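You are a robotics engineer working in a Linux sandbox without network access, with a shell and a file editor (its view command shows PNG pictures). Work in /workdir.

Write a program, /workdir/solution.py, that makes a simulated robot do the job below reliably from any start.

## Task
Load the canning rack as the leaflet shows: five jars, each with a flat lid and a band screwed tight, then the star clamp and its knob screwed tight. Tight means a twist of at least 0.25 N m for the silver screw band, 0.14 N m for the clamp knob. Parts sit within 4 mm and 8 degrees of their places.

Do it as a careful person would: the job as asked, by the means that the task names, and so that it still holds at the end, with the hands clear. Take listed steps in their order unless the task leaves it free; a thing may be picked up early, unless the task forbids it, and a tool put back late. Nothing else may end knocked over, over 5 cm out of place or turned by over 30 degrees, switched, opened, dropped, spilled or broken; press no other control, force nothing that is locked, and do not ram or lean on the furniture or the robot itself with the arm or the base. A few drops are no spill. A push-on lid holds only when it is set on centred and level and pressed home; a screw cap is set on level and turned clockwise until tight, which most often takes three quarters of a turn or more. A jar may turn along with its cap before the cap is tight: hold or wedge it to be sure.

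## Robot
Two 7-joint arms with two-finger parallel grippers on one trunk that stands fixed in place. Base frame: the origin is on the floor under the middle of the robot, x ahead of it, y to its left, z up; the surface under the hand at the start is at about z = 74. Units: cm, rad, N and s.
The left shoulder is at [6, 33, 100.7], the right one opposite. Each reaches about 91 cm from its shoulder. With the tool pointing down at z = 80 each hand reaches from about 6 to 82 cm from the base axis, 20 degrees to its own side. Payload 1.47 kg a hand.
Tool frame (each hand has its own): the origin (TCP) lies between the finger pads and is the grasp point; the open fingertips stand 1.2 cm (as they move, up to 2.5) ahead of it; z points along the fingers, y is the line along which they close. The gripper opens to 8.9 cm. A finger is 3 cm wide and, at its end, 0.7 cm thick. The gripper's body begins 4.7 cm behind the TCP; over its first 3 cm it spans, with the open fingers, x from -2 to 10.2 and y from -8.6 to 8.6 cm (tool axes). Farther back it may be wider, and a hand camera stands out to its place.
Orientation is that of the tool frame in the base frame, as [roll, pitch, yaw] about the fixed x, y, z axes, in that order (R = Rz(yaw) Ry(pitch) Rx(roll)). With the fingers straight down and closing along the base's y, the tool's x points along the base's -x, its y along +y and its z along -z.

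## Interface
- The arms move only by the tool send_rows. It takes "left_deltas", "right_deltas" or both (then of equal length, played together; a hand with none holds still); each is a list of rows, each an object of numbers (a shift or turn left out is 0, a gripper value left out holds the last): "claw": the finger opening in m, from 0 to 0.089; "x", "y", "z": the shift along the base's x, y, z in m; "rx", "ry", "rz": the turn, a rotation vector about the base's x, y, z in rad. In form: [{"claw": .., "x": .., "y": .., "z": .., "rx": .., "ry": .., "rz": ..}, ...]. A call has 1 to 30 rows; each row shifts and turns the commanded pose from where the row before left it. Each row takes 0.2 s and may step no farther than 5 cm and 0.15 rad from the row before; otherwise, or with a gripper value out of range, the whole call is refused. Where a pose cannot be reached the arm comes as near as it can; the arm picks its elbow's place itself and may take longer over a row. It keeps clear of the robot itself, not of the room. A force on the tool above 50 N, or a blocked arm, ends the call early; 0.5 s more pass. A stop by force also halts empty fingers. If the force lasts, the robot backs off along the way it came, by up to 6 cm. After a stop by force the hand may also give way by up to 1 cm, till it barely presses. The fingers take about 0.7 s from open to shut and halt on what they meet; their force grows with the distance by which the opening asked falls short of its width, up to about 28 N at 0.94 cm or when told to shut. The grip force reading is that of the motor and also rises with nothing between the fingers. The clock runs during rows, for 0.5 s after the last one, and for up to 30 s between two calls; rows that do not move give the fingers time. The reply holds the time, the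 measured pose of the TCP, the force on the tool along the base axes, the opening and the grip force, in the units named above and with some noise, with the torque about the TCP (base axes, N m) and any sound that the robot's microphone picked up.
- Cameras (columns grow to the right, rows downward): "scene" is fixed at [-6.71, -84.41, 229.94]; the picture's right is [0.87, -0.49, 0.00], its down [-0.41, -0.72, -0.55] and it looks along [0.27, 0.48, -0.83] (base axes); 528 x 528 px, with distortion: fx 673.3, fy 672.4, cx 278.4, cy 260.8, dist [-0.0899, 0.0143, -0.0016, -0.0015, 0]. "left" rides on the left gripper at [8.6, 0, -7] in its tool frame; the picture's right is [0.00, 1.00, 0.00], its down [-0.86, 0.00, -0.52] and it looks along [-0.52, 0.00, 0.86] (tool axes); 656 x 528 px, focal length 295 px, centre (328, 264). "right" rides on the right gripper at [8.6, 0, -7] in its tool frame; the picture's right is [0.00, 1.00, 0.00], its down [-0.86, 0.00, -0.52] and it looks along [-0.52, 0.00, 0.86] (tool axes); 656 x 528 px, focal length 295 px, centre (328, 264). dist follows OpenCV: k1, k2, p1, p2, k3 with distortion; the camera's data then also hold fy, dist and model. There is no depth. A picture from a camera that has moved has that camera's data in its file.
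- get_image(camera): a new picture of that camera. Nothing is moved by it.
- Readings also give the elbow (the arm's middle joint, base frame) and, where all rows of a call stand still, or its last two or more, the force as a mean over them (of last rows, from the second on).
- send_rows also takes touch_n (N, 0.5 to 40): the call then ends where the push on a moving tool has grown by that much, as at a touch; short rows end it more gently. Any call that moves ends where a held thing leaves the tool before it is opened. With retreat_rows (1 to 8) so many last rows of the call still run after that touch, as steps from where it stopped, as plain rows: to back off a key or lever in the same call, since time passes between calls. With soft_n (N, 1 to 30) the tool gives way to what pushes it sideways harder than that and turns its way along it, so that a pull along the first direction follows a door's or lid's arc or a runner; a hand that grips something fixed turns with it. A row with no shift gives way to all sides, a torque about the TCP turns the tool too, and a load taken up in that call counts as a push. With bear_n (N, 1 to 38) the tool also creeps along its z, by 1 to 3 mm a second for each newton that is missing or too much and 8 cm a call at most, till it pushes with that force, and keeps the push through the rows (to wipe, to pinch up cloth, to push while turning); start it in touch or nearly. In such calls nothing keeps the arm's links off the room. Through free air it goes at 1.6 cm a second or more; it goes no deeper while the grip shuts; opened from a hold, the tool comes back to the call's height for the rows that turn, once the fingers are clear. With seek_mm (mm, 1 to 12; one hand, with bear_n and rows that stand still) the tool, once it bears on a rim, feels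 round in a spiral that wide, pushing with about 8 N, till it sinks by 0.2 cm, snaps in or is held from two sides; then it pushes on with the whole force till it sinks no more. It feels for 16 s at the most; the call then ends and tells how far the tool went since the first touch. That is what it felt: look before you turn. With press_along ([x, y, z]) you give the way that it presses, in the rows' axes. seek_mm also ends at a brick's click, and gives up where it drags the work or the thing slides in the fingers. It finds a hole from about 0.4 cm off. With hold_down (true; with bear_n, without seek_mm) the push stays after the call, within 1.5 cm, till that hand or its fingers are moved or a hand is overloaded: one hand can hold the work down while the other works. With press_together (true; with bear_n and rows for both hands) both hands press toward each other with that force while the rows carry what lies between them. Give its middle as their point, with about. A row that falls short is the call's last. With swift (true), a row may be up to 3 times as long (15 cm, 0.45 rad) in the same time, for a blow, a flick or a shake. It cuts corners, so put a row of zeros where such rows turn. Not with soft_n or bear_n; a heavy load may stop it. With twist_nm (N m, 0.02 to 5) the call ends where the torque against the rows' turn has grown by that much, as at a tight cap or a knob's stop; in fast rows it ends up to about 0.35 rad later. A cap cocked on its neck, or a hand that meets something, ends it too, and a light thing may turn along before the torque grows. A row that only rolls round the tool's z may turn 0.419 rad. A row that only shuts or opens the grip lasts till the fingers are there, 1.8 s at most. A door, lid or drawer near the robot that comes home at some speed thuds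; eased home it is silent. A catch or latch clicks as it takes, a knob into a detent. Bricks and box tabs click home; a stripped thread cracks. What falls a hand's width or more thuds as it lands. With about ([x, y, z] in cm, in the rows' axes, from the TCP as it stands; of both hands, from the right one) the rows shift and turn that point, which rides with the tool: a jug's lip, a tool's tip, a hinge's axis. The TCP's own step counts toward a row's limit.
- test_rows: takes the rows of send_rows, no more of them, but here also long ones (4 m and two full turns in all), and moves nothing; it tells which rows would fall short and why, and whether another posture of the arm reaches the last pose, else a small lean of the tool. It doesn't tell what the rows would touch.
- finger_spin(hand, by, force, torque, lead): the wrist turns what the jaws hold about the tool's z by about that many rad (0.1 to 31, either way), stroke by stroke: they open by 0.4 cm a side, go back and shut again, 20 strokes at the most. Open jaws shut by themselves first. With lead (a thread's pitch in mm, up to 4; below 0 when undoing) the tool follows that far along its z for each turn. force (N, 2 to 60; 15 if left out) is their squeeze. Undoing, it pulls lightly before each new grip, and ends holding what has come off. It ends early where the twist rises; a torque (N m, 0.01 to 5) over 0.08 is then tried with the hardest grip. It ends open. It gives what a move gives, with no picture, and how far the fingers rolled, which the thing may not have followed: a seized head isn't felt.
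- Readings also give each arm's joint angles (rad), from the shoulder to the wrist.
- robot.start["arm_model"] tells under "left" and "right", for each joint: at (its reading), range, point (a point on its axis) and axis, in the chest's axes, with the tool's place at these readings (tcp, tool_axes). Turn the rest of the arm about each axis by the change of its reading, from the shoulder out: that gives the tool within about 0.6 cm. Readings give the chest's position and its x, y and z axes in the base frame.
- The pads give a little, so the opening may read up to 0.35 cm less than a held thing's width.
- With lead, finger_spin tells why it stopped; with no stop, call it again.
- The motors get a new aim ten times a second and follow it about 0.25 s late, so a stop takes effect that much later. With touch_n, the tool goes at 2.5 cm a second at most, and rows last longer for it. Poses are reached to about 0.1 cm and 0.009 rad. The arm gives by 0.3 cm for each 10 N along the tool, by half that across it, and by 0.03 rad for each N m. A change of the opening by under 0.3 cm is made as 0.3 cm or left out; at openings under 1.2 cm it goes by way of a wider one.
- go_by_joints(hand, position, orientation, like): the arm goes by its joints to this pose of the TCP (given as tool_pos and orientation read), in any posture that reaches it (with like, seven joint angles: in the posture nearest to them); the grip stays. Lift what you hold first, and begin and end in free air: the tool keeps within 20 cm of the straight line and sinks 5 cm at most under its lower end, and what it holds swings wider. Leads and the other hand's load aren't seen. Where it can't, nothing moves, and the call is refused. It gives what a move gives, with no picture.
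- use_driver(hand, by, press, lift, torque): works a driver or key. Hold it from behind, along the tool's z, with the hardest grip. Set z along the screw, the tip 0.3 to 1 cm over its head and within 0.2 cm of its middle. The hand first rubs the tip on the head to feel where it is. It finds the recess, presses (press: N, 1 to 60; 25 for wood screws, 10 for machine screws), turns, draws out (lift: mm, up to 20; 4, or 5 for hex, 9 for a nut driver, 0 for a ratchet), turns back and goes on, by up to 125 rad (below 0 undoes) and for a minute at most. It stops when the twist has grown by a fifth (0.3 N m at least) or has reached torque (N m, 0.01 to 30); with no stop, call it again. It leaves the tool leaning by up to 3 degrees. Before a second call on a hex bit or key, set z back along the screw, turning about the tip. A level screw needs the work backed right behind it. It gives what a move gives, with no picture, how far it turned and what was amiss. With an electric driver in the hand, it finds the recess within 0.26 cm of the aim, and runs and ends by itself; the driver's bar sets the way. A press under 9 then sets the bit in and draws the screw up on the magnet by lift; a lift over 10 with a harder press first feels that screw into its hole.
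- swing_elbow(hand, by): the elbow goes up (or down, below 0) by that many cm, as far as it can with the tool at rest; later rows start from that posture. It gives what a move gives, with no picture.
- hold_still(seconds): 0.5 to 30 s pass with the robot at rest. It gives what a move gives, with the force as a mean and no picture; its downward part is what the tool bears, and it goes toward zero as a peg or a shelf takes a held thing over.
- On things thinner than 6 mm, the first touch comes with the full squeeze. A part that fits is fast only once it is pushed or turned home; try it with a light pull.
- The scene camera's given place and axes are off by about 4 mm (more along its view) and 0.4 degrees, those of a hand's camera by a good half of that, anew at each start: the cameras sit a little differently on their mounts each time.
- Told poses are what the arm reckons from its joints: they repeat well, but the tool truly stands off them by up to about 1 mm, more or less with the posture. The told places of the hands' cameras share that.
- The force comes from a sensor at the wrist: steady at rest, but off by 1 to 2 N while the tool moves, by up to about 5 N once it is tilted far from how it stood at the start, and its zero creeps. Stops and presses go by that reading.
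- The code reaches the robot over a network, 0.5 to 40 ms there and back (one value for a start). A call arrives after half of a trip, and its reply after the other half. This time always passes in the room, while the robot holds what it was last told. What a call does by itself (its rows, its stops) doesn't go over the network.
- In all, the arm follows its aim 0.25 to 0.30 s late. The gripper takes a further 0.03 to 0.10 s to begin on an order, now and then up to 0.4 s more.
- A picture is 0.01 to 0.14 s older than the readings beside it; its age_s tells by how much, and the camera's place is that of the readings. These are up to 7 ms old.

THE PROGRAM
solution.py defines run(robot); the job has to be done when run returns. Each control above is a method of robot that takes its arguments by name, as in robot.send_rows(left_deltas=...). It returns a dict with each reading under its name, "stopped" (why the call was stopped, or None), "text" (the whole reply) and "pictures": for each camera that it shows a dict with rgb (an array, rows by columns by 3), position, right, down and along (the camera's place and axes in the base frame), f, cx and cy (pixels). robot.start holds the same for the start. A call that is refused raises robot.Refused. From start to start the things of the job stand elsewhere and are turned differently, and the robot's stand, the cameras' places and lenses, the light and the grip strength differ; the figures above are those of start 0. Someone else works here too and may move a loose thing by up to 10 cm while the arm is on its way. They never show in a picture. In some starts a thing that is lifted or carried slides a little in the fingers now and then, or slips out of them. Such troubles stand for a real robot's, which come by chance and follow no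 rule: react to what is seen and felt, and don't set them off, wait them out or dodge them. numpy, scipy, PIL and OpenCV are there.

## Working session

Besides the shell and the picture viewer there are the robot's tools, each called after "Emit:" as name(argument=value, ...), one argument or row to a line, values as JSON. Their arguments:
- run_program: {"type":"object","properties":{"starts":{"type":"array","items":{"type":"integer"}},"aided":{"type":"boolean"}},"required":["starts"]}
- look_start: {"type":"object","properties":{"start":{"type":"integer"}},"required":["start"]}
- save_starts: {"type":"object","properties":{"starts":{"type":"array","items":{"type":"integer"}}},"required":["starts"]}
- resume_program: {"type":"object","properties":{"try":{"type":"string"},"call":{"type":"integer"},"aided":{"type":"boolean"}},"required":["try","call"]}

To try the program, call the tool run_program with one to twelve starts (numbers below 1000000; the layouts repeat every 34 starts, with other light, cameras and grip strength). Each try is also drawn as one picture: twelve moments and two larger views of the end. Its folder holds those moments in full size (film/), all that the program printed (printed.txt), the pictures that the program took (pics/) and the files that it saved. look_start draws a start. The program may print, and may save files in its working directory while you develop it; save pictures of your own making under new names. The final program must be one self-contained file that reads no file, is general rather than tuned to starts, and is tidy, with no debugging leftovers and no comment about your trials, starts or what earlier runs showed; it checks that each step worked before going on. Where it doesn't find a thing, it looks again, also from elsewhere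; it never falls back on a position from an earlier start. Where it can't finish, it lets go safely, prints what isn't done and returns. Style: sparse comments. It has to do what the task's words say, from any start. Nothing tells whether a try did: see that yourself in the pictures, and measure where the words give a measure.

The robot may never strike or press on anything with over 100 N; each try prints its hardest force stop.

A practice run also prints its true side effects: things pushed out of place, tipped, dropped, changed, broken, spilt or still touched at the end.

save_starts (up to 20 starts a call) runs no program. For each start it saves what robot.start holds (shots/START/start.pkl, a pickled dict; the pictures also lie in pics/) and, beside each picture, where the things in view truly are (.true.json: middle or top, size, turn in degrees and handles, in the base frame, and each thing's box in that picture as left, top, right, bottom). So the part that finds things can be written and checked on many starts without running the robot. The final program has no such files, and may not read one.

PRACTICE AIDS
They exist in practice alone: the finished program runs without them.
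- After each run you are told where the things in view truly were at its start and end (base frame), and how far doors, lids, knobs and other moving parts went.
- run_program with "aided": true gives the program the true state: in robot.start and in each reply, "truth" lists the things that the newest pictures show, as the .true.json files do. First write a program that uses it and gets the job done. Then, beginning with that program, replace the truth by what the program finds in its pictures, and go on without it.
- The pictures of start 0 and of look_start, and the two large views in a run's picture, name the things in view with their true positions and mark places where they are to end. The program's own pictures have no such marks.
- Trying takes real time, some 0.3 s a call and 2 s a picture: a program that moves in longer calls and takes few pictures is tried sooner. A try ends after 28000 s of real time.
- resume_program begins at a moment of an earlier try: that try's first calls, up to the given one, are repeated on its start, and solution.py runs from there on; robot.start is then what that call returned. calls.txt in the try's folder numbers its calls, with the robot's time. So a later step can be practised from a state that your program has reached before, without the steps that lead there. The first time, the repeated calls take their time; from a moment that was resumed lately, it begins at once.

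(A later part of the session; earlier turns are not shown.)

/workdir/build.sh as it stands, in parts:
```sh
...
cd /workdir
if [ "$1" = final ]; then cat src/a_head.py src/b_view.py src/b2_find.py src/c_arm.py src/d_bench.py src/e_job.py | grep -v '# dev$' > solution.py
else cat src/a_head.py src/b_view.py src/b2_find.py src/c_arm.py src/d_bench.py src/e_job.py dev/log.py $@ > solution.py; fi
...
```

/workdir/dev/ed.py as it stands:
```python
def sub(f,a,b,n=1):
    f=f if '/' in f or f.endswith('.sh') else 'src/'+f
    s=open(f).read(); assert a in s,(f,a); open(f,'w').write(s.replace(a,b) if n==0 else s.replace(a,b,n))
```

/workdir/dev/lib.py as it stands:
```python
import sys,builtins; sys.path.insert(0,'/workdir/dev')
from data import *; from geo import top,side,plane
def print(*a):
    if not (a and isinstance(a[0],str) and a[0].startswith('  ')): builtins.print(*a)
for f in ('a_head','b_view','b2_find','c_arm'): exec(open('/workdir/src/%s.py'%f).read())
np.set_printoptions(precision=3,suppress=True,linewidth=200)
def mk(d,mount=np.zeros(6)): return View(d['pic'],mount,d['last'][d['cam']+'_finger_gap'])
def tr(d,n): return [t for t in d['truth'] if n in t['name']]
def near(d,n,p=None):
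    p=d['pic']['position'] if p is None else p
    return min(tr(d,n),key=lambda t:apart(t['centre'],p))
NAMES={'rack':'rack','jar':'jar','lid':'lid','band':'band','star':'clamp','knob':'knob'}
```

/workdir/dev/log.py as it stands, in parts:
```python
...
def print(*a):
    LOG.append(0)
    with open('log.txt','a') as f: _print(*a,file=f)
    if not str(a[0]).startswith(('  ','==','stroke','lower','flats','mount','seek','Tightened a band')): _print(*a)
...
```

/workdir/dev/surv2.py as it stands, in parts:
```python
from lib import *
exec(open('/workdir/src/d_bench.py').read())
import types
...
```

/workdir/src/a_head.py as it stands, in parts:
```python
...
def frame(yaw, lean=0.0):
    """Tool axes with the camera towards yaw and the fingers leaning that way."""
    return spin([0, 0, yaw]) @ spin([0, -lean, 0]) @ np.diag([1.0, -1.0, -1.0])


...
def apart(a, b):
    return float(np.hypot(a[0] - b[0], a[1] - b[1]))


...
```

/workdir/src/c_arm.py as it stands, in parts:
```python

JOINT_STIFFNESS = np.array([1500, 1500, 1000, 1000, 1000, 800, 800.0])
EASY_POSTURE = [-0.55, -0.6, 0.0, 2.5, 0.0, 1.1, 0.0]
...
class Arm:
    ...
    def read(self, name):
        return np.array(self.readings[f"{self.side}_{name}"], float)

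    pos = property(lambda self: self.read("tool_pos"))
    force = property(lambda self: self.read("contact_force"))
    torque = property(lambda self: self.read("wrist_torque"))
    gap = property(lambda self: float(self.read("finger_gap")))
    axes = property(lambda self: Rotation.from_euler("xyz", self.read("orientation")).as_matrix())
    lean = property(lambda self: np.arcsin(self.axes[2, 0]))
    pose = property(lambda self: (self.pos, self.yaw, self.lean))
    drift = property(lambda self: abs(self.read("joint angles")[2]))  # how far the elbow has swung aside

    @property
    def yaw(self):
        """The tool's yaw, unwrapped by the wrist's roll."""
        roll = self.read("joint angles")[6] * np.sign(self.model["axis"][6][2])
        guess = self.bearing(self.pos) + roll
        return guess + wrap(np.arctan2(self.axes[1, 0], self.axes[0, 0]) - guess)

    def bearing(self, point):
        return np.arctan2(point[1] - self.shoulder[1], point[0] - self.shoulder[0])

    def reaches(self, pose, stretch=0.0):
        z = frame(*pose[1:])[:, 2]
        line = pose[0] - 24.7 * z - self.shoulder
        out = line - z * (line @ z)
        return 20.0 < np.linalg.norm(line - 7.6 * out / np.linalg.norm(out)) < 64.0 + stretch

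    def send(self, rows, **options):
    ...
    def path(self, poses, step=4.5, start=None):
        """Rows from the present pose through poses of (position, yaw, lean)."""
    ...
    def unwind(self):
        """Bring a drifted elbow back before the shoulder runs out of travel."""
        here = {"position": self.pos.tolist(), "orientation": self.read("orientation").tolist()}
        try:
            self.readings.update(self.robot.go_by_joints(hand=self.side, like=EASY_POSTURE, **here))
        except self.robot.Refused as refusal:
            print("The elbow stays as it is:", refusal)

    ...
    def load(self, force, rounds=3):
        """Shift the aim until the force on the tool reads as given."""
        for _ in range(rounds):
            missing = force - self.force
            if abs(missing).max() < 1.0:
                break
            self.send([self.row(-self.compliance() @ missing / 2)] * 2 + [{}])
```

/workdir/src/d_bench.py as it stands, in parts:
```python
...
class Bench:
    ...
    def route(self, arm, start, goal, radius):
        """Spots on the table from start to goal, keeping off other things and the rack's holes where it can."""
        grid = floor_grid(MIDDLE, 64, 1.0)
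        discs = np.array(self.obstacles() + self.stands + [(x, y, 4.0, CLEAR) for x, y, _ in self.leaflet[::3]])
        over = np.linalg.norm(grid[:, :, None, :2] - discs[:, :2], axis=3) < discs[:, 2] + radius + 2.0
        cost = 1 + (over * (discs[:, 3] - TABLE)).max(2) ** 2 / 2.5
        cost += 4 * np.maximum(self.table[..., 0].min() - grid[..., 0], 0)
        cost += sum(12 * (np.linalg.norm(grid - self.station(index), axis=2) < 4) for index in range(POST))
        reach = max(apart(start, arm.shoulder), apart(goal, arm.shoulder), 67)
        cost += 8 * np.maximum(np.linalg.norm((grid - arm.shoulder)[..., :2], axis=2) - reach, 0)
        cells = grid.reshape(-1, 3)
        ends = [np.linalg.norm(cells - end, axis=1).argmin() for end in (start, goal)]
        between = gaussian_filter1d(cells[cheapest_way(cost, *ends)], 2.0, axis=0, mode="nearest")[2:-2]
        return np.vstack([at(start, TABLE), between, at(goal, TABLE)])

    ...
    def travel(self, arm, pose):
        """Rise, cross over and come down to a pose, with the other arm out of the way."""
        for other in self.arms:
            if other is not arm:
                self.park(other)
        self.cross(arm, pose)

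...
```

```bash
cd /workdir && cat > dev/wst.py <<'E'
import sys,re,numpy as np
from scipy.spatial.transform import Rotation as Ro
def wrap(a): return (a+np.pi)%(2*np.pi)-np.pi
for R in sys.argv[1:]:
    rows=[]
    for l in open(R+'/log.txt'):
        m=re.match(r'(\d+) ([lr]) t\d+ .* p \[(.*?)\] o \[(.*?)\].* j7 (\S+) J \[(.*?)\]',l)
        if m:
            p=np.array(m[3].split(','),float); A=Ro.from_euler('xyz',np.array(m[4].split(','),float)).as_matrix()
            sh=np.array([6,33 if m[2]=='l' else -33]); b=np.arctan2(p[1]-sh[1],p[0]-sh[0])
            yaw=np.arctan2(A[1,0],A[0,0]); rel=wrap(yaw-b); j7=float(m[5])
            rows.append((int(m[1]),m[2],p,rel,j7,wrap(j7-rel),np.arcsin(A[2,0]),np.array(m[6].split(','),float)))
    rows=rows[4:]
    d=np.array([r[5] for r in rows]); i=abs(d).argmax(); r=rows[i]
    print(R[-12:],'pct50/90/99',np.percentile(abs(d),[50,90,99]).round(2),'max',r[0],r[1],r[2].round(),'rel %.2f j7 %.2f d %.2f lean %.2f'%r[3:7],r[7][:3].round(1),'n>1.2:',(abs(d)>1.2).sum())
E
python dev/wst.py runs/030_* runs/035_*; python - <<'E'
import pickle,glob,numpy as np
s=pickle.load(open(glob.glob('/workdir/shots/*/start.pkl')[0],'rb'))
m=s['arm_model']['left']
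for k in m: print(k,np.round(m[k],3).tolist())
E
```

```text
030_start109 pct50/90/99 [0.26 1.54 3.07] max 34 r [43. -2. 99.] rel -1.57 j7 1.57 d -3.14 lean 0.00 [0.2 0.  0.4] n>1.2: 57
030_start110 pct50/90/99 [0.1  1.43 2.87] max 26 r [ 51. -17.  99.] rel 1.57 j7 -1.58 d 3.13 lean 0.00 [ 0.2 -0.   0.1] n>1.2: 83
030_start115 pct50/90/99 [0.08 0.23 1.66] max 34 r [ 47. -11.  99.] rel -1.57 j7 1.57 d 3.14 lean 0.00 [ 0.2 -0.   0.3] n>1.2: 7
030_start127 pct50/90/99 [0.13 2.19 3.09] max 26 r [ 49. -12.  99.] rel 1.57 j7 -1.57 d 3.14 lean 0.00 [0.3 0.  0.2] n>1.2: 58
030_start132 pct50/90/99 [0.24 0.66 2.64] max 21 r [44. -5. 99.] rel -1.57 j7 1.57 d 3.14 lean 0.00 [ 0.1 -0.   0.6] n>1.2: 50
030_start133 pct50/90/99 [0.17 2.26 3.02] max 19 r [ 52. -25.  99.] rel -1.57 j7 1.56 d 3.14 lean 0.00 [-0.3 -0.   0.4] n>1.2: 104
030_start138 pct50/90/99 [0.21 0.87 2.64] max 36 r [45. -6. 99.] rel -1.57 j7 1.57 d 3.14 lean 0.00 [0.2 0.  0.4] n>1.2: 38
/030_start73 pct50/90/99 [0.25 0.77 3.02] max 20 r [33. 15. 99.] rel -1.56 j7 1.60 d -3.12 lean 0.01 [0.9 0.3 0.2] n>1.2: 48
/030_start77 pct50/90/99 [0.24 1.4  2.93] max 35 r [48. -7. 99.] rel -1.57 j7 1.58 d -3.13 lean 0.00 [0.3 0.1 0.3] n>1.2: 65
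/030_start78 pct50/90/99 [0.13 2.2  3.06] max 26 r [ 53. -44.  99.] rel 1.57 j7 -1.57 d 3.14 lean 0.00 [-0.1  0.  -0.2] n>1.2: 61
/030_start82 pct50/90/99 [0.25 2.06 2.92] max 26 r [ 51. -16.  99.] rel 1.57 j7 -1.58 d 3.14 lean 0.00 [ 0.5  0.  -0.2] n>1.2: 60
/030_start94 pct50/90/99 [0.11 0.35 2.33] max 19 r [43. -7. 99.] rel -1.57 j7 1.57 d 3.14 lean -0.00 [ 0.5 -0.1  0.1] n>1.2: 7
035_start231 pct50/90/99 [0.15 1.98 3.07] max 20 r [ 49. -15.  99.] rel -1.57 j7 1.57 d 3.14 lean 0.00 [-0.1 -0.   0.5] n>1.2: 56
035_start301 pct50/90/99 [0.09 0.63 3.05] max 30 r [ 53. -24.  90.] rel 1.61 j7 -1.53 d -3.14 lean -0.00 [-0.5  0.1  0.7] n>1.2: 47
035_start302 pct50/90/99 [0.06 0.53 2.79] max 22 r [44. -6. 99.] rel -1.57 j7 1.56 d 3.13 lean 0.01 [-0.  -0.   0.7] n>1.2: 49
035_start303 pct50/90/99 [0.14 2.09 2.91] max 21 r [ 52. -25.  99.] rel -1.57 j7 1.56 d 3.13 lean 0.00 [-0.3 -0.   0.4] n>1.2: 93
035_start304 pct50/90/99 [0.15 2.27 3.06] max 23 r [ 57. -29.  99.] rel -1.56 j7 1.60 d -3.12 lean 0.00 [-0.2  0.1  0.3] n>1.2: 76
035_start305 pct50/90/99 [0.17 2.24 2.98] max 18 r [ 43. -12.  90.] rel -1.62 j7 1.58 d -3.08 lean -0.00 [-0.3 -0.1  0.8] n>1.2: 72
035_start306 pct50/90/99 [0.18 0.53 3.13] max 483 r [46.  4. 83.] rel 1.80 j7 -1.34 d 3.14 lean 0.00 [-0.1  0.7  1. ] n>1.2: 42
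035_start307 pct50/90/99 [0.16 1.42 3.1 ] max 21 r [36. -3. 90.] rel -1.62 j7 1.54 d -3.12 lean 0.00 [-0.  -0.1  0.8] n>1.2: 59
035_start308 pct50/90/99 [0.06 0.44 2.19] max 23 r [45. -6. 99.] rel -1.57 j7 1.58 d -3.14 lean -0.00 [0.1 0.  0.6] n>1.2: 33
035_start309 pct50/90/99 [0.14 2.69 2.9 ] max 21 r [ 55. -28.  99.] rel -1.57 j7 1.59 d -3.13 lean 0.00 [-0.2  0.1  0.4] n>1.2: 80
035_start310 pct50/90/99 [0.11 1.1  3.06] max 53 r [ 50. -15.  99.] rel 1.57 j7 -1.57 d 3.14 lean 0.00 [0.1 0.  0.3] n>1.2: 58
/035_start73 pct50/90/99 [0.11 0.49 3.1 ] max 524 r [46.  5. 83.] rel 1.80 j7 -1.31 d -3.11 lean 0.00 [-0.1  0.8  1.1] n>1.2: 51
at [0.712, -0.203, -0.234, 1.987, -0.048, 1.352, -2.648]
range [[-3.054, 3.054], [-2.025, 2.059], [-3.054, 3.054], [-0.052, 3.159], [-3.054, 3.054], [-1.658, 3.107], [-3.054, 3.054]]
point [[6.0, 33.0, 0.0], [6.0, 33.0, 0.0], [1.52, 36.87, 28.7], [6.1, 34.52, 29.73], [37.2, 18.22, 29.9], [37.2, 18.22, 29.9], [43.91, 14.62, 20.2]]
axis [[0.0, 0.0, -1.0], [0.653, 0.757, 0.0], [0.153, -0.132, -0.979], [0.464, 0.885, -0.047], [-0.86, 0.462, 0.216], [0.474, 0.881, 0.0], [-0.001, 0.0, 1.0]]Traceback (most recent call last):
  File "<stdin>", line 4, in <module>
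    return _wrapfunc(a, 'round', decimals=decimals, out=out)
    return _wrapit(obj, method, *args, **kwds)
    result = getattr(arr, method)(*args, **kwds)
numpy._core._exceptions._UFuncOutputCastingError: Cannot cast ufunc 'multiply' output from dtype('float64') to dtype('bool') with casting rule 'same_kind'
```

```bash
cd /workdir && grep -n "loose" runs/035_start309/log.txt | cut -c1-900; grep -n "holes\|measure rack" runs/035_start309/log.txt | tail -3; cat dev/plan.py
```

```text
19:  loose [('star', 76.4, 43.3, 76.2), ('band', 48.6, -7.1, 74.0), ('band', 83.2, 1.6, 74.0), ('band', 76.5, -40.3, 74.0), ('band', 55.5, -16.5, 74.0), ('band', 55.5, -31.0, 74.0), ('lid', 73.4, -26.1, 75.8), ('lid', 73.3, -17.7, 75.8), ('lid', 65.3, -22.0, 75.8), ('lid', 73.2, -9.3, 75.8), ('lid', 65.2, -13.6, 75.8), ('jar', 52.3, 38.7, 74.0), ('jar', 48.5, 9.4, 74.0), ('jar', 61.2, 42.4, 74.0), ('jar', 53.2, 55.0, 74.0), ('jar', 51.0, 27.1, 74.0), ('knob', 80.3, 14.4, 74.0)]
469:  measure rack [65.48 10.   74.  ] [-0.02 -0.01] yaw 0.004 sup 0.60 scale -0.001
565:  measure rack [65.5  10.08 74.  ] [0.01 0.07] yaw 0.004 sup 0.55 scale -0.068
687:  measure rack [65.53  9.98 74.  ] [ 0.04 -0.09] yaw 0.004 sup 0.57 scale -0.024
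from lib import *
from layouts import truth
for f in ('d_bench','e_job'): exec(open('/workdir/src/%s.py'%f).read())
import types,time
class FArm(Arm):
    pos=property(lambda s:s.P[0]); yaw=property(lambda s:s.P[1]); lean=property(lambda s:s.P[2]); axes=property(lambda s:frame(*s.P[1:]))
    def move(s,*poses,step=4.5): s.trace+=poses; s.P=poses[-1]
    def path(s,poses,step=4.5): return poses
    def send(s,rows,**k): s.move(*rows)
class Sim(Job):
    def pick(s,arm,part,lean):
        yaw=s.best_yaw(arm,part.kind,part.pos,lean); arm.P=grip_pose(part.kind,part.pos,yaw,lean)
        arm.held, arm.offset, arm.twist = part, arm.axes.T @ (part.pos - arm.pos), part.yaw - arm.yaw
        s.loose.remove(part); arm.trace=[arm.P]
    def put(s,arm,pos,lean):
        s.carry(arm,pos,s.best_yaw(arm,arm.held.kind,pos,lean),lean)
        tr=np.array([p[0]+frame(*p[1:])@arm.offset for p in arm.trace]); s.traces.append((arm.held.kind,tr))
        s.unreach+=sum(not arm.reaches(p) for p in arm.trace)
        s.note.append('%s%s%.2f'%(arm.held.kind.name[0],arm.side[0].upper(),lean) if lean else arm.held.kind.name[0]+arm.side[0].upper())
    def set_down(s,arm,pos,lean):
        s.put(arm,pos,lean); s.note[-1]+='>'; arm.held.pos=pos; s.loose.append(arm.held); arm.held=None
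    def survey(s): raise Trouble('none')
ims=[]; L=[]
for k in range(34):
    d=pickle.load(open(f'shots/{k}/start.pkl','rb')); R=types.SimpleNamespace(start=d)
    J=Sim(R); J.arms=[FArm(R,a.side,a.readings) for a in J.arms]; J.traces=[]; J.note=[]; J.unreach=0
    for t in truth(k):
        kind={'rack':RACK,'jar':JAR,'lid':LID,'band':BAND,'clamp':STAR,'knob':KNOB}[t['name'].split()[-1]]
        p=Part(kind,at(t['centre'],t['foot_top_z'][0]),np.radians(t['yaw']+90))
        if kind is RACK: J.rack=p
        else: J.loose.append(p)
    start=[p.disc for p in J.loose+[J.rack]]
    X=max([16]+[p.pos[0]-J.rack.pos[0]+6 for p in J.loose if -16<p.pos[1]-J.rack.pos[1]<20]); J.leaflet=np.array([J.rack.pos+[X,y,0] for y in range(-16,21)])
    J.table = cv2.convexHull(np.float32([part.pos[:2] for part in J.loose + [J.rack]]))
    J.stands = [(*part.pos[:2], 8.0, part.disc[3]) for part in J.loose if part.pos[2] > TABLE]
    for kind in (JAR, LID, BAND):
        places = [part.pos for part in J.loose if part.kind is kind]
        arm = min(J.arms, key=lambda arm: sum(apart(pos, arm.shoulder) for pos in places))
        J.steps += [(kind, index) for index in sorted(range(POST), key=lambda i: -apart(J.station(i), arm.shoulder))]
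    J.steps+=[(STAR,5),(KNOB,5)]; t0=time.time()
    for kind,i in J.steps:
        try:
            part,arm,lean=J.choose(kind,i); J.pick(arm,part,lean); J.put(arm,J.station(i,kind),lean); arm.held=None
        except Trouble as e:
            if str(e)!='none': J.note.append('!!'+str(e))
        J.stacks[i].append(kind)
    hole=sum(1 for kind,t in J.traces if kind is JAR and any(apart(p,J.station(i))<3 and apart(t[-1],J.station(i))>1 for p in t for i in range(5))); J.note.append('holes %d high %.1f'%(hole,max(t[:,2].max() for kind,t in J.traces if kind is JAR)))
    ln=[np.linalg.norm(np.diff(t,axis=0),axis=1).sum() for _,t in J.traces]; L+=ln
    print(k,' '.join(J.note),'unreach',J.unreach,'%.0fs'%(time.time()-t0))
    im=np.full((300,480,3),255,'u1'); px=lambda p:(int((72-p[1])*4),int((97-p[0])*4))
    for i in range(5): cv2.circle(im,px(J.station(i)),12,(150,150,150),1)
    cv2.line(im,px(J.leaflet[0]),px(J.leaflet[-1]),(0,0,0),2)
    for c in start: cv2.circle(im,px(c),int(c[2]*4),(0,0,0),1)
    for kind,t in J.traces:
        for a,b in zip(t,t[1:]): cv2.line(im,px(a),px(b),{'jar':(255,0,0),'lid':(200,160,0),'band':(0,160,0)}.get(kind.name,(0,0,255)),1 if max(a[2],b[2])<77.5 else 2)
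    ims.append(im)
print(np.mean(L)); mont([ims[k] for k in (0,7,17,26,32,33,3,25,31)],'dev/v.png',3,1)
```

View /workdir/runs/035_start309/film.png

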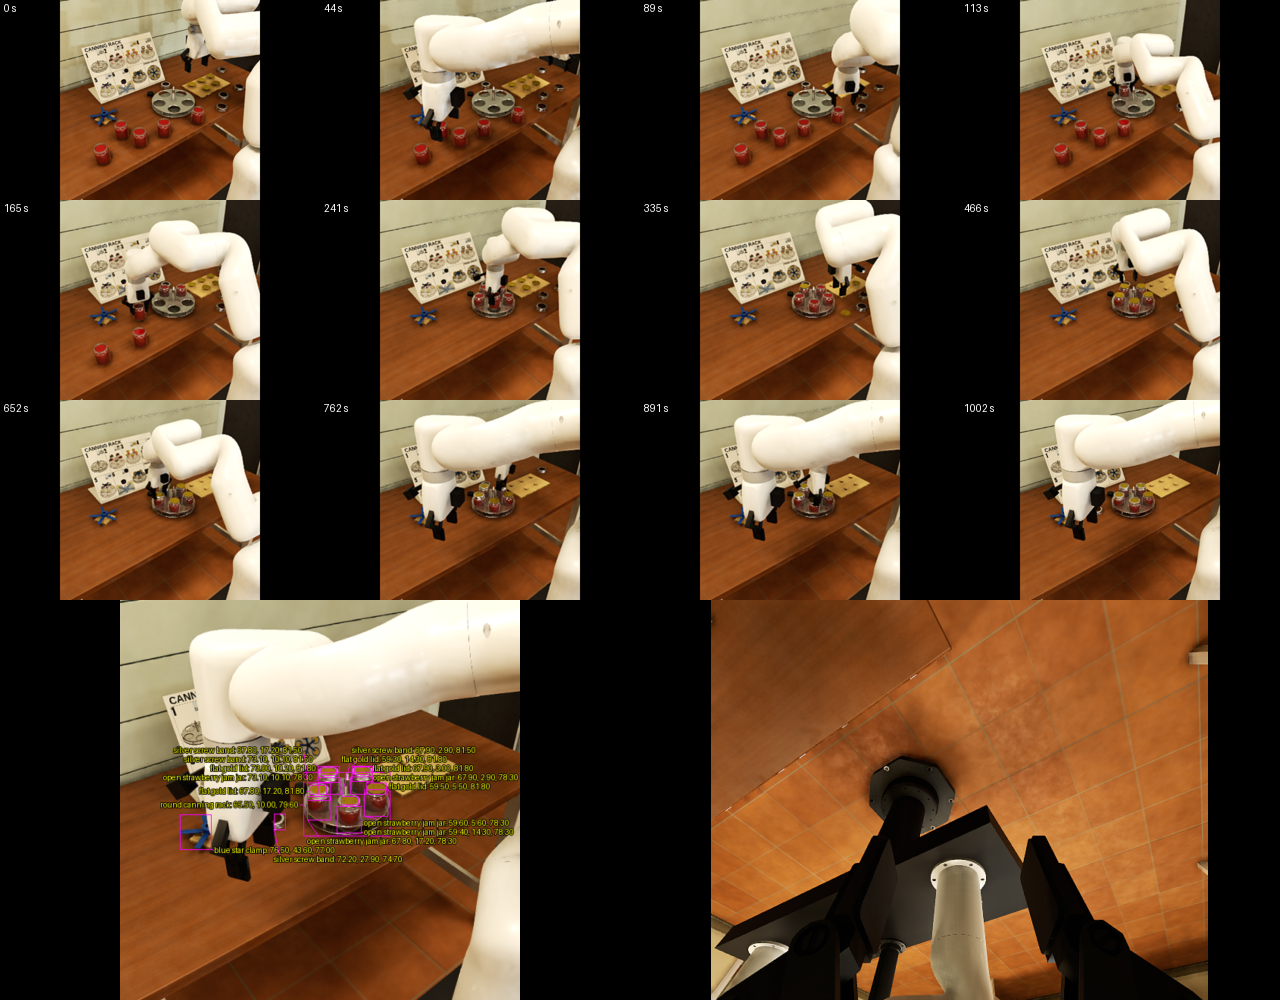

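```bash
cd /workdir && sed -i "s/j7=float(m\[5\])/j7=float(m[5])*(1 if m[2]=='l' else -1)/" dev/wst.py && python dev/wst.py runs/030_* runs/035_* runs/028_*; python - <<'E'
import pickle,glob,numpy as np
for R in sorted(glob.glob('/workdir/runs/035_*')):
    J=[]
    for f in sorted(glob.glob(R+'/v*.pkl')):
        d=pickle.load(open(f,'rb')); J.append(d['last'][d['cam']+'_joint angles'])
    J=np.array(J); print(R[-8:],J.min(0).round(1),J.max(0).round(1))
E
```

```text
030_start109 pct50/90/99 [0.25 0.38 0.46] max 81 l [39. 24. 90.] rel -0.00 j7 0.48 d 0.49 lean -0.00 [-1.8  0.6  2.2] n>1.2: 0
030_start110 pct50/90/99 [0.06 0.15 0.22] max 557 r [ 35. -50. 103.] rel -0.01 j7 -0.26 d -0.25 lean -0.00 [ 0.1 -0.6 -0.5] n>1.2: 0
030_start115 pct50/90/99 [0.08 0.21 0.41] max 103 l [ 35.  52. 103.] rel -0.01 j7 0.56 d 0.57 lean -0.00 [-2.5  0.8  2.3] n>1.2: 0
030_start127 pct50/90/99 [0.11 0.29 0.67] max 135 l [ 35.  52. 103.] rel 0.00 j7 0.74 d 0.74 lean 0.00 [ 0.8 -1.  -0.9] n>1.2: 0
030_start132 pct50/90/99 [0.22 0.45 0.55] max 513 r [ 35. -50. 103.] rel -0.00 j7 -0.62 d -0.62 lean 0.00 [-2.4  0.9  2.3] n>1.2: 0
030_start133 pct50/90/99 [0.11 0.28 0.41] max 53 r [43.  3. 79.] rel -0.00 j7 -0.49 d -0.49 lean 0.00 [-0.1  0.7  0.9] n>1.2: 0
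030_start138 pct50/90/99 [0.2  0.36 0.55] max 13 l [ 35.  52. 103.] rel -0.00 j7 0.59 d 0.59 lean -0.00 [ 0.6 -0.8 -0.9] n>1.2: 0
/030_start73 pct50/90/99 [0.19 0.7  0.83] max 135 l [ 35.  52. 103.] rel -0.00 j7 0.86 d 0.86 lean 0.00 [ 1.  -1.2 -0.9] n>1.2: 0
/030_start77 pct50/90/99 [0.21 0.33 0.42] max 272 r [50. 11. 78.] rel -0.30 j7 -0.77 d -0.47 lean 0.20 [0.3 0.7 0.6] n>1.2: 0
/030_start78 pct50/90/99 [0.1  0.25 0.45] max 138 l [ 35.  52. 103.] rel -0.00 j7 0.73 d 0.74 lean 0.00 [ 0.8 -1.  -0.9] n>1.2: 0
/030_start82 pct50/90/99 [0.18 0.36 0.5 ] max 525 l [ 35.  52. 103.] rel 0.00 j7 0.72 d 0.72 lean -0.01 [ 0.8 -1.  -0.9] n>1.2: 0
/030_start94 pct50/90/99 [0.1  0.33 0.73] max 31 l [45. 13. 90.] rel -1.61 j7 -0.83 d 0.78 lean 0.00 [ 2.2 -1.1 -1.4] n>1.2: 0
035_start231 pct50/90/99 [0.13 0.27 0.34] max 363 l [53.  8. 83.] rel -1.81 j7 -1.45 d 0.35 lean -0.00 [-0.3  0.5  0.9] n>1.2: 0
035_start301 pct50/90/99 [0.09 0.33 0.36] max 484 r [50. 12. 84.] rel 1.80 j7 1.43 d -0.37 lean -0.01 [0.2 0.9 0.8] n>1.2: 0
035_start302 pct50/90/99 [0.05 0.21 0.27] max 469 r [50.  8. 78.] rel -0.24 j7 -0.60 d -0.36 lean 0.10 [0.3 0.7 0.5] n>1.2: 0
035_start303 pct50/90/99 [0.11 0.22 0.33] max 237 l [43. -7. 77.] rel 0.00 j7 0.35 d 0.35 lean 0.00 [0.3 0.6 0.6] n>1.2: 0
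035_start304 pct50/90/99 [0.14 0.22 0.32] max 153 l [ 35.  52. 103.] rel -0.01 j7 0.36 d 0.37 lean -0.00 [ 0.3 -0.6 -0.7] n>1.2: 0
035_start305 pct50/90/99 [0.13 0.26 0.35] max 243 l [61. 11. 83.] rel -1.80 j7 -1.44 d 0.36 lean -0.00 [-0.2  0.7  0.8] n>1.2: 0
035_start306 pct50/90/99 [0.18 0.44 0.53] max 28 r [ 35. -50. 103.] rel -0.00 j7 -0.73 d -0.73 lean -0.01 [-2.3  1.   2.3] n>1.2: 0
035_start307 pct50/90/99 [0.13 0.33 0.48] max 500 r [47.  3. 83.] rel 1.79 j7 1.31 d -0.49 lean 0.00 [-0.2  0.7  1.1] n>1.2: 0
035_start308 pct50/90/99 [0.06 0.2  0.29] max 485 r [52.  8. 78.] rel -0.11 j7 -0.50 d -0.40 lean 0.15 [0.2 0.7 0.6] n>1.2: 0
035_start309 pct50/90/99 [0.12 0.27 2.89] max 513 l [67. 20. 92.] rel -0.21 j7 2.70 d 2.90 lean 0.30 [ 0.3  1.2 -1. ] n>1.2: 35
035_start310 pct50/90/99 [0.11 0.24 0.38] max 49 r [ 35. -50. 103.] rel 0.00 j7 -0.59 d -0.59 lean -0.00 [-2.5  0.9  2.3] n>1.2: 0
/035_start73 pct50/90/99 [0.11 0.29 0.5 ] max 27 r [ 35. -50. 103.] rel 0.01 j7 -0.74 d -0.75 lean -0.00 [-2.3  1.   2.3] n>1.2: 0
028_start100 pct50/90/99 [0.12 0.25 0.42] max 42 r [ 35. -50. 103.] rel -0.01 j7 -0.58 d -0.57 lean 0.00 [-2.5  0.8  2.3] n>1.2: 0
028_start111 pct50/90/99 [0.26 0.46 0.65] max 13 l [ 35.  52. 103.] rel 0.00 j7 0.69 d 0.69 lean -0.01 [ 0.8 -1.  -0.9] n>1.2: 0
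028_start119 pct50/90/99 [0.23 0.38 0.48] max 150 l [ 35.  52. 103.] rel 0.00 j7 0.64 d 0.64 lean 0.01 [ 0.7 -0.9 -0.9] n>1.2: 0
028_start135 pct50/90/99 [0.17 0.34 0.51] max 150 l [ 35.  52. 103.] rel 0.01 j7 0.62 d 0.61 lean 0.00 [ 0.7 -0.9 -0.9] n>1.2: 0
028_start139 pct50/90/99 [0.19 0.31 0.45] max 402 r [ 55. -31.  76.] rel 0.00 j7 -0.54 d -0.55 lean 0.10 [-0.8  0.6  0.8] n>1.2: 0
/028_start68 pct50/90/99 [0.13 0.41 0.55] max 142 l [ 35.  52. 103.] rel 0.00 j7 0.74 d 0.74 lean -0.01 [ 0.9 -1.  -0.9] n>1.2: 0
/028_start86 pct50/90/99 [0.21 0.36 0.46] max 359 l [49. 19. 83.] rel -1.80 j7 -1.27 d 0.53 lean 0.00 [-1.   0.6  1.3] n>1.2: 0
/028_start88 pct50/90/99 [0.08 0.18 0.37] max 128 l [ 35.  52. 103.] rel -0.01 j7 0.64 d 0.65 lean -0.00 [ 0.7 -0.9 -0.9] n>1.2: 0
/028_start91 pct50/90/99 [0.15 0.24 0.47] max 392 r [ 56. -24.  77.] rel -0.00 j7 -0.52 d -0.52 lean 0.20 [-0.5  0.5  0.6] n>1.2: 0
/028_start92 pct50/90/99 [0.27 0.54 0.67] max 646 l [ 35.  52. 103.] rel 0.01 j7 0.81 d 0.80 lean -0.00 [ 0.9 -1.1 -0.9] n>1.2: 0
/028_start94 pct50/90/99 [0.05 0.34 0.79] max 30 l [44. 13. 90.] rel -1.60 j7 -0.80 d 0.80 lean 0.00 [ 2.2 -1.2 -1.3] n>1.2: 0
/028_start96 pct50/90/99 [0.25 0.51 0.65] max 640 l [ 35.  52. 103.] rel -0.00 j7 0.77 d 0.77 lean -0.00 [ 0.9 -1.1 -0.9] n>1.2: 0
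start231 [-0.4 -0.9 -0.3  1.  -0.5  0.5 -1.6] [0.6 1.1 0.8 2.7 0.3 1.2 1.8]
start301 [-0.5 -0.9 -0.5  0.8 -0.5  0.6 -1.6] [0.7 1.1 0.8 2.8 0.3 1.5 1.7]
start302 [-0.5 -0.9 -0.4  0.7 -0.5  0.5 -1.7] [0.7 1.1 1.  2.7 0.3 1.3 1.7]
start303 [-0.6 -0.9 -0.2  1.1 -0.5  0.5 -1.6] [0.8 0.9 0.8 2.8 0.2 1.4 1.6]
start304 [-0.8 -0.9 -0.5  0.9 -0.5  0.6 -1.5] [0.9 1.2 0.7 2.6 0.3 1.4 1.7]
start305 [-0.5 -0.9 -0.3  0.9 -0.5  0.5 -1.7] [0.9 1.1 0.8 2.6 0.3 1.4 1.6]
start306 [-0.6 -0.9 -0.2  1.1 -0.5  0.5 -1.6] [0.7 1.  1.1 2.9 0.3 1.2 1.8]
start307 [-0.7 -0.8 -0.5  1.2 -0.6  0.5 -1.7] [0.8 1.  1.2 2.8 0.3 1.3 1.6]
start308 [-0.5 -0.8 -0.3  0.8 -0.6  0.5 -1.6] [0.7 1.1 0.9 2.8 0.2 1.3 1.7]
start309 [-0.7 -0.9 -0.4  0.7 -0.5  0.4 -1.5] [1.  1.3 0.8 2.6 0.2 1.4 1.7]
start310 [-1.3 -0.9 -0.7  0.9 -0.7  0.6 -1.6] [0.9 1.1 1.8 2.8 0.5 1.3 1.6]
_start73 [-0.7 -0.9 -0.5  1.1 -0.6  0.5 -2.2] [0.9 1.  1.  2.8 0.3 1.3 1.8]
```

```bash
cd /workdir && grep -n "Kind(\|max_lean" -A1 src/b*.py | cut -c1-160; tail -8 runs/035_start309/log.txt | cut -c1-260; cp -r src src_v5; cat dev/ed.py; (time python dev/plan.py) 2>&1 | tail -40
```

```text
src/b2_find.py:18:    max_lean: float = 0.45
src/b2_find.py-19-    pitch: float = 0.0
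--
src/b2_find.py:40:RACK = Kind("rack", 11.0, 3.1, (-1, 0, 1), (3.1, 0, 10.5, 12.0), "colour", ring(11.0, 3.1, count=150))
src/b2_find.py:41:JAR = Kind("jar", 2.9, 7.2, (1, -1, 0), (6.3, 0, 1.8, 3.2), "shade", ring(2.33, 6.45),
src/b2_find.py-42-           seat=74.7, width=5.8, tips=3.1)
src/b2_find.py:43:LID = Kind("lid", 2.4, 0.5, (0, 1, -1), (0.5, 0, 2.1, 2.7), "colour", ring(2.41, 0.45),
src/b2_find.py:44:           rests=(75.8, TABLE), seat=81.6, width=4.8, tips=-0.8, max_lean=0.3)
src/b2_find.py:45:BAND = Kind("band", 2.8, 1.5, (0, 0, 1), (1.5, 2.05, 2.6, 3.1), "shade", ring(1.99, 1.5),
src/b2_find.py:46:            seat=81.1, width=5.5, tips=0.3, max_lean=0.2, pitch=0.38, turns=6.4)
src/b2_find.py:47:STAR = Kind("star", 7.0, 1.6, (-1, 0, 1), (1.0, 0.8, 1.8, 7.5), "blueness", fivefold(*ARM_SIDES),
src/b2_find.py-48-            rests=(76.2, TABLE), seat=82.25, width=3.3, tips=0.55)
src/b2_find.py:49:KNOB = Kind("knob", 1.7, 2.6, "blueness", (1.2, 0, 1.5, 2.2), "blueness", ring(1.65, 1.8),
src/b2_find.py-50-            wall=1.0, seat=84.75, width=3.36, tips=0.4, pitch=0.15, turns=38.0)
Trouble: the left arm did not arrive (None)
533 l t991 n1  p [66.45, 19.08, 92.06] o [-3.138, -0.276, -0.419] F [-0.1, 0.1, 0.1] Tz -0.03 g 6.52 0.1 j7 2.672 J [0.379, 1.18, -1.028] 
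534 l t992 n2  p [66.4, 19.07, 92.05] o [3.136, -0.274, -0.417] F [0.0, 0.0, -0.1] Tz -0.04 g 6.52 0.0 j7 2.69 J [0.356, 1.194, -1.026] 
535 r t993 n1  p [35.02, -50.06, 102.95] o [3.14, -0.002, -0.532] F [-0.4, 0.2, 0.1] Tz -0.01 g 6.44 0.0 j7 0.007 J [-0.522, -0.487, -0.007] 
536 r t994 n2  p [35.02, -50.06, 102.95] o [3.14, -0.002, -0.532] F [-0.3, 0.2, 0.0] Tz -0.01 g 6.44 0.2 j7 0.007 J [-0.522, -0.487, -0.007] 
537 l t998 n14  p [35.01, 51.93, 103.11] o [3.142, 0.001, 0.579] F [0.0, 0.2, 0.1] Tz -0.02 g 6.52 0.1 j7 2.611 J [0.656, 0.483, -1.665] 
538 l t1002 n0 {'hand': 'left', 'like': [-0.55, -0.6, 0.0, 2.5, 0.0, 1.1, 0.0], 'position': [35.01, 51.93, 103.11], 'orientation': [3.142, 0.001, 0.579]} p [35.03, 51.95, 103.09] o [-3.14, 0.0, 0.579] F [-0.4, 0.3, -0.5] Tz -0.02 g 6.52 0.1 j7 0.002 J [-0.581,
Not done: 1 x band, 1 x star, 1 x knob
def sub(f,a,b,n=1):
    f=f if '/' in f or f.endswith('.sh') else 'src/'+f
    s=open(f).read(); assert a in s,(f,a); open(f,'w').write(s.replace(a,b) if n==0 else s.replace(a,b,n))
0 jL jL jL jL jL lR lL lR lR lR bL bL bL bR sL holes 0 high 78.8 unreach 0 4s
1 jL jL jL jL jL lR lL lR lR lR bL bR bL bR sL holes 0 high 78.8 unreach 0 5s
2 jL jL jL jL jL lL lL lL0.05 lR0.15 lR0.15 bL bL bL bR0.15 sL holes 0 high 78.8 unreach 0 5s
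3 jL0.05 jL jL jL jL lL0.25 lR0.05> lL lR0.10 lR0.10 lR bL0.05 bL bR0.10 bL0.55> bL0.10 sL0.05 holes 0 high 78.8 unreach 0 5s
4 jL jL jL jL jL0.05 lR lR lR lR lR bL bL bR bR sL holes 0 high 78.8 unreach 0 3s
5 jL jL jL jL jL lR lL lR lR lR bL bL bL bL sL holes 0 high 78.8 unreach 3 4s
6 jL jL jL jL jL lL lL0.10 lR0.15 lR lR bL bL bL bR sL holes 0 high 78.8 unreach 0 4s
7 jL jL jL jL jL lR0.30 lR0.20 lR lR lR bL bL bL bR sL holes 1 high 78.8 unreach 0 4s
8 jL0.15 jL0.15 jL jL jL lR0.15> lL0.15 lR> lL0.20 lR0.20 lR lR bL0.15 bL bL0.15 bR sL0.25 holes 0 high 78.8 unreach 0 7s
9 jL jL jL jL jL lL0.30 lR0.30> lL lR0.20 lR0.20 lR0.25 bL bL bR0.20 bL0.20 sL0.05 holes 0 high 78.8 unreach 0 5s
10 jL jL jL jL jL lL0.05 lR0.10 lR lR lR bL bL bR bR sL holes 0 high 78.8 unreach 0 4s
11 jL jL jL jL jL lL lL0.10 lL0.10 lR0.15 lR bL bL bL bL sL holes 0 high 78.8 unreach 0 4s
12 jL jL jL jL jL lR0.10 lR0.10 lR lR lR0.15 bL bL bR bL sL holes 0 high 78.8 unreach 0 4s
13 jL jL jL jL jL lL lL0.05 lL0.20 lR0.10 lR bL bL bL bL sL holes 0 high 78.8 unreach 0 4s
14 jL jL jL jL jL lL0.25 lR0.20 lR0.10 lR lR bL bL bL bR sL holes 0 high 78.8 unreach 0 5s
15 jL jL jL jL jL lR lR lR lR lR bL bL bR bR sL holes 0 high 78.8 unreach 0 4s
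16 jL jL jL jL jL lL lL lL lR lR bL bL bL bR sL holes 0 high 78.8 unreach 0 4s
17 jL jL jL jL jL lR0.30> lL0.20 lR0.30 lR0.05 lR0.20 lR0.25 bL bL bR0.05 bR sL holes 0 high 79.4 unreach 0 5s
18 jL jL jL jL jL lL0.05 lL0.20 lR lR lR bL bL bL bL0.15 sL holes 0 high 78.8 unreach 0 4s
19 jL jL jL jL jL lL lL0.15 lR lR lR bL bL bL bR sL holes 0 high 78.8 unreach 0 4s
20 jL jL jL jL jL lR0.25 lR0.25 lR lR lR bL bL bL bR0.35> bL sL holes 0 high 78.8 unreach 0 4s
21 jL jL jL jL jL0.05 lL lL lL0.05 lR lR bL bL bR0.15 bR sL holes 0 high 78.8 unreach 0 4s
22 jL jL jL jL jL lL lL0.05 lR lR lR bL bL bR bR sL holes 0 high 78.8 unreach 0 4s
23 jL jL jL jL jL lR0.25> lL lR> lL lR0.20 lR0.05 lR0.10 bL bL bR0.20 bR0.05 sL holes 0 high 78.8 unreach 0 6s
24 jL jL jL jL jL lL0.20 lR0.20> lL lR0.30 lR0.25 lR0.10 bL bL bL bR> bL0.15 sL holes 0 high 78.8 unreach 0 5s
25 jL jL jL jL jL lL lR lR lR lL0.40> lR bL bL bL bR sL0.60> sL holes 0 high 78.8 unreach 0 5s
26 jL jL jL jL jL lL0.10 lL0.25 lL0.30 lR0.20 lR0.15 bL bL bL bL0.15 sL0.55> sL holes 1 high 78.8 unreach 0 5s
27 jL jL jL jL jL lR lR lR lR lR bL bL bL bR sL holes 0 high 78.8 unreach 0 4s
28 jL jL jL jL jL lL lL0.20 lL0.20 lR0.30 lR0.15 bL bL bL bL0.05 sL holes 0 high 78.8 unreach 0 5s
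29 jL jL jL jL jL lL lL0.15 lR lR lR0.05 bL bL bL bR sL holes 0 high 78.8 unreach 0 4s
30 jL jL jL jL jL lL lL0.05 lL0.10 lL0.20 lR0.10 bL bL bL bL sL holes 0 high 78.8 unreach 0 4s
31 jR jL jL jL jL lR0.20 lR0.10 lR lR lR bL bL bR bR sL holes 0 high 78.8 unreach 0 5s
32 jL jL jL jL jL lR0.05 lR lR lR0.05 lR0.20 bL bR bR bL0.30> bL0.15 sL holes 0 high 78.8 unreach 0 4s
33 jL jL jL jL jL lR lR lR lR lR0.55> lL0.30 bL bL bR bR sL holes 1 high 78.8 unreach 0 5s
50.3039118134265

real	2m35.138s
user	2m31.770s
sys	0m3.328s
```

```bash
cd /workdir && python - <<'E'
import sys; sys.path.insert(0,'dev')
from ed import sub
sub('c_arm.py','''    drift = property(lambda self: abs(self.read("joint angles")[2]))  # how far the elbow has swung aside
''','''    drift = property(lambda self: abs(self.read("joint angles")[[2, 4]]).max())  # roll of upper arm or forearm
''')
sub('c_arm.py','''        guess = self.bearing(self.pos) + roll
''','''        guess = self.bearing(self.pos) + np.clip(roll, -1.0, 1.0)
''')
sub('c_arm.py','''        z = frame(*pose[1:])[:, 2]
        line = pose[0] - 24.7 * z - self.shoulder
        out = line - z * (line @ z)
        return 20.0 < np.linalg.norm(line - 7.6 * out / np.linalg.norm(out)) < 64.0 + stretch
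''','''        """Whether the pose is within reach with the wrist still bent; a straight wrist may flip over."""
        z = frame(*pose[1:])[:, 2]
        line = pose[0] - 24.7 * z - self.shoulder
        out = line - z * (line @ z)
        wrist = line - 7.6 * out / np.linalg.norm(out)
        span = np.linalg.norm(wrist)
        if not 20.0 < span < 64.0 + stretch:
            return False
        dip = np.arccos((span ** 2 + FOREARM ** 2 - UPPER_ARM ** 2) / (2 * FOREARM * span)) - np.arcsin(wrist[2] / span)
        return dip + pose[2] * np.cos(pose[1] - self.bearing(pose[0])) < np.pi / 2 - 0.2
''')
sub('c_arm.py','''JOINT_STIFFNESS =''','''UPPER_ARM, FOREARM = 29.8, 35.1
JOINT_STIFFNESS =''')
sub('c_arm.py','"""Bring a drifted elbow back before the shoulder runs out of travel."""','"""Bring a drifted elbow or wrist back before a joint runs out of travel."""')
sub('c_arm.py','The elbow stays as it is:','The posture stays as it is:')
sub('d_bench.py','''        reach = max(apart(start, arm.shoulder), apart(goal, arm.shoulder), 67)
        cost += 8 * np.maximum(np.linalg.norm((grid - arm.shoulder)[..., :2], axis=2) - reach, 0)
''','''        spans = np.linalg.norm((grid - arm.shoulder)[..., :2], axis=2)
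        given = apart(start, arm.shoulder), apart(goal, arm.shoulder)
        cost += 8 * abs(spans - np.clip(spans, min(*given, 22 + 72 * arm.lean), max(*given, 67)))
''')
E
cat > dev/bend.py <<'E'
from lib import *
import glob,re
d=pickle.load(open('shots/0/start.pkl','rb')); import types
R=types.SimpleNamespace(start=d)
out=[]
for f in sorted(glob.glob('runs/035_*/v*.pkl'))[::3]:
    v=pickle.load(open(f,'rb')); a=Arm(R,v['cam'],v['last']); pose=a.pose
    z = frame(*pose[1:])[:, 2]; line = pose[0] - 24.7 * z - a.shoulder; o = line - z * (line @ z); wrist = line - 7.6 * o / np.linalg.norm(o); span=np.linalg.norm(wrist)
    dip = np.arccos(min(1,(span ** 2 + FOREARM ** 2 - UPPER_ARM ** 2) / (2 * FOREARM * span))) - np.arcsin(wrist[2] / span)
    out.append((np.pi/2-dip-pose[2]*np.cos(pose[1]-a.bearing(pose[0])),a.read('joint angles')[5],pose[2],a.read('joint angles')[4]))
out=np.array(out); i=np.argsort(out[:,0]); print(out[i[:12]].round(2)); print(np.percentile(out[:,1]-out[:,0],[1,10,50,90,99]))
E
cat dev/lib.py | head -20; PYTHONPATH=dev python dev/bend.py; python dev/plan.py > dev/plan2.txt 2>&1; cat dev/plan2.txt
```

```text
import sys,builtins; sys.path.insert(0,'/workdir/dev')
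from data import *; from geo import top,side,plane
def print(*a):
    if not (a and isinstance(a[0],str) and a[0].startswith('  ')): builtins.print(*a)
for f in ('a_head','b_view','b2_find','c_arm'): exec(open('/workdir/src/%s.py'%f).read())
np.set_printoptions(precision=3,suppress=True,linewidth=200)
def mk(d,mount=np.zeros(6)): return View(d['pic'],mount,d['last'][d['cam']+'_finger_gap'])
def tr(d,n): return [t for t in d['truth'] if n in t['name']]
def near(d,n,p=None):
    p=d['pic']['position'] if p is None else p
    return min(tr(d,n),key=lambda t:apart(t['centre'],p))
NAMES={'rack':'rack','jar':'jar','lid':'lid','band':'band','star':'clamp','knob':'knob'}
0 jL jL jL jL jL lR lL lR lR lR bL bL bL bR sL holes 0 high 78.8 unreach 0 5s
1 jL jL jL jL jL lR lL lR lR lR bL bR bL bR sL holes 0 high 78.8 unreach 0 4s
2 jL jL jL jL jL lL lL lL0.05 lR0.15 lR0.15 bL bL bL bR0.15 sL holes 0 high 78.8 unreach 0 5s
3 jL0.05 jL jL jL jL lL0.25 lR0.05> lL lR0.10 lR0.10 lR bL0.05 bL bR0.10 bL0.55> bL0.10 sL0.05 holes 0 high 78.8 unreach 0 6s
4 jL jL jL jL jL0.05 lR lR lR lR lR bL bL bR bR sL holes 0 high 78.8 unreach 0 4s
5 jL jL jL jL jL lR lL lR lR lR bL bL bL bL sL holes 0 high 78.8 unreach 3 4s
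6 jL jL jL jL jL lL lL0.10 lR0.15 lR lR bL bL bL bR sL holes 0 high 78.8 unreach 0 4s
7 jL jL jL jL jL lR0.30 lR0.20 lR lR lR bL bL bL bR sL holes 1 high 78.8 unreach 0 6s
8 jL0.15 jL0.15 jL jL jL lR0.15> lL0.15 lR> lL0.20 lR0.20 lR lR bL0.15 bL bL0.15 bR sL0.25 holes 0 high 78.8 unreach 0 9s
9 jL jL jL jL jL lL0.30 lR0.30> lL lR0.20 lR0.20 lR0.25 bL bL bR0.20 bL0.20 sL0.05 holes 0 high 78.8 unreach 0 7s
10 jL jL jL jL jL lL0.05 lR0.10 lR lR lR bL bL bR bR sL holes 0 high 78.8 unreach 0 6s
11 jL jL jL jL jL lL lL0.10 lL0.10 lR0.15 lR bL bL bL bL sL holes 0 high 78.8 unreach 0 7s
12 jL jL jL jL jL lR0.10 lR0.10 lR lR lR0.15 bL bL bR bL sL holes 0 high 78.8 unreach 0 4s
13 jL jL jL jL jL lL lL0.05 lL0.20 lR0.10 lR bL bL bL bL sL holes 0 high 78.8 unreach 0 5s
14 jL jL jL jL jL lL0.25 lR0.20 lR0.10 lR lR bL bL bL bR sL holes 0 high 78.8 unreach 0 4s
15 jL jL jL jL jL lR lR lR lR lR bL bL bR bR sL holes 0 high 78.8 unreach 0 4s
16 jL jL jL jL jL lL lL lL lR lR bL bL bL bR sL holes 0 high 78.8 unreach 0 4s
17 jL jL jL jL jL lR0.30> lL0.20 lR0.30 lR0.05 lR0.20 lR0.25 bL bL bR0.05 bR sL holes 0 high 79.4 unreach 0 5s
18 jL jL jL jL jL lL0.05 lL0.20 lR lR lR bL bL bL bL0.15 sL holes 0 high 78.8 unreach 0 4s
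19 jL jL jL jL jL lL lL0.15 lR lR lR bL bL bL bR sL holes 0 high 78.8 unreach 0 4s
20 jL jL jL jL jL lR0.25 lR0.25 lR lR lR bL bL bL bR0.35> bL sL holes 0 high 78.8 unreach 0 5s
21 jL jL jL jL jL0.05 lL lL lL0.05 lR lR bL bL bR0.15 bR sL holes 0 high 78.8 unreach 0 5s
22 jL jL jL jL jL lL lL0.05 lR lR lR bL bL bR bR sL holes 0 high 78.8 unreach 0 4s
23 jL jL jL jL jL lR0.25> lL lR> lL lR0.20 lR0.05 lR0.10 bL bL bR0.20 bR0.05 sL holes 0 high 78.8 unreach 0 6s
24 jL jL jL jL jL lL0.20 lR0.20> lL lR0.30 lR0.25 lR0.10 bL bL bL bR> bL0.15 sL holes 0 high 78.8 unreach 0 5s
25 jL jL jL jL jL lL lR lR lR lL0.40> lR bL bL bL bR sL0.60> sL holes 0 high 78.8 unreach 0 6s
26 jL jL jL jL jL lL0.10 lL0.25 lL0.30 lR0.20 lR0.15 bL bL bL bL0.15 sL0.55> sL holes 1 high 78.8 unreach 0 5s
27 jL jL jL jL jL lR lR lR lR lR bL bL bL bR sL holes 0 high 78.8 unreach 0 4s
28 jL jL jL jL jL lL lL0.20 lL0.20 lR0.30 lR0.15 bL bL bL bL0.05 sL holes 0 high 78.8 unreach 0 5s
29 jL jL jL jL jL lL lL0.15 lR lR lR0.05 bL bL bL bR sL holes 0 high 78.8 unreach 0 4s
30 jL jL jL jL jL lL lL0.05 lL0.10 lL0.20 lR0.10 bL bL bL bL sL holes 0 high 78.8 unreach 0 4s
31 jR jL jL jL jL lR0.20 lR0.10 lR lR lR bL bL bR bR sL holes 0 high 78.8 unreach 0 6s
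32 jL jL jL jL jL lR0.05 lR lR lR0.05 lR0.20 bL bR bR bL0.30> bL0.15 sL holes 0 high 78.8 unreach 0 6s
33 jL jL jL jL jL lR lR lR lR lR0.55> lL0.30 bL bL bR bR sL holes 1 high 78.8 unreach 0 5s
50.131122363616235Traceback (most recent call last):
  File "/workdir/dev/bend.py", line 1, in <module>
    from lib import *
  File "/workdir/dev/lib.py", line 2, in <module>
    from data import *; from geo import top,side,plane
    ^^^^^^^^^^^^^^^^^^
  File "/workdir/dev/data.py", line 1, in <module>
    import pickle,glob,cv2,numpy as np,sys
ModuleNotFoundError: No module named 'cv2'
```

```bash
cd /workdir && python dev/bend.py
```

```text
[[ 0.71  0.49  0.    0.01]
 [ 0.72  0.51 -0.   -0.07]
 [ 0.75  0.54 -0.   -0.07]
 [ 0.76  0.55  0.55 -0.26]
 [ 0.8   0.58 -0.   -0.14]
 [ 0.81  0.59 -0.01 -0.12]
 [ 0.86  0.65  0.1  -0.19]
 [ 0.87  0.67  0.   -0.29]
 [ 0.87  0.66  0.   -0.22]
 [ 0.88  0.72  0.15 -0.45]
 [ 0.91  0.69  0.   -0.01]
 [ 0.92  0.7  -0.   -0.1 ]]
[-0.227 -0.222 -0.216 -0.18  -0.12 ]
```

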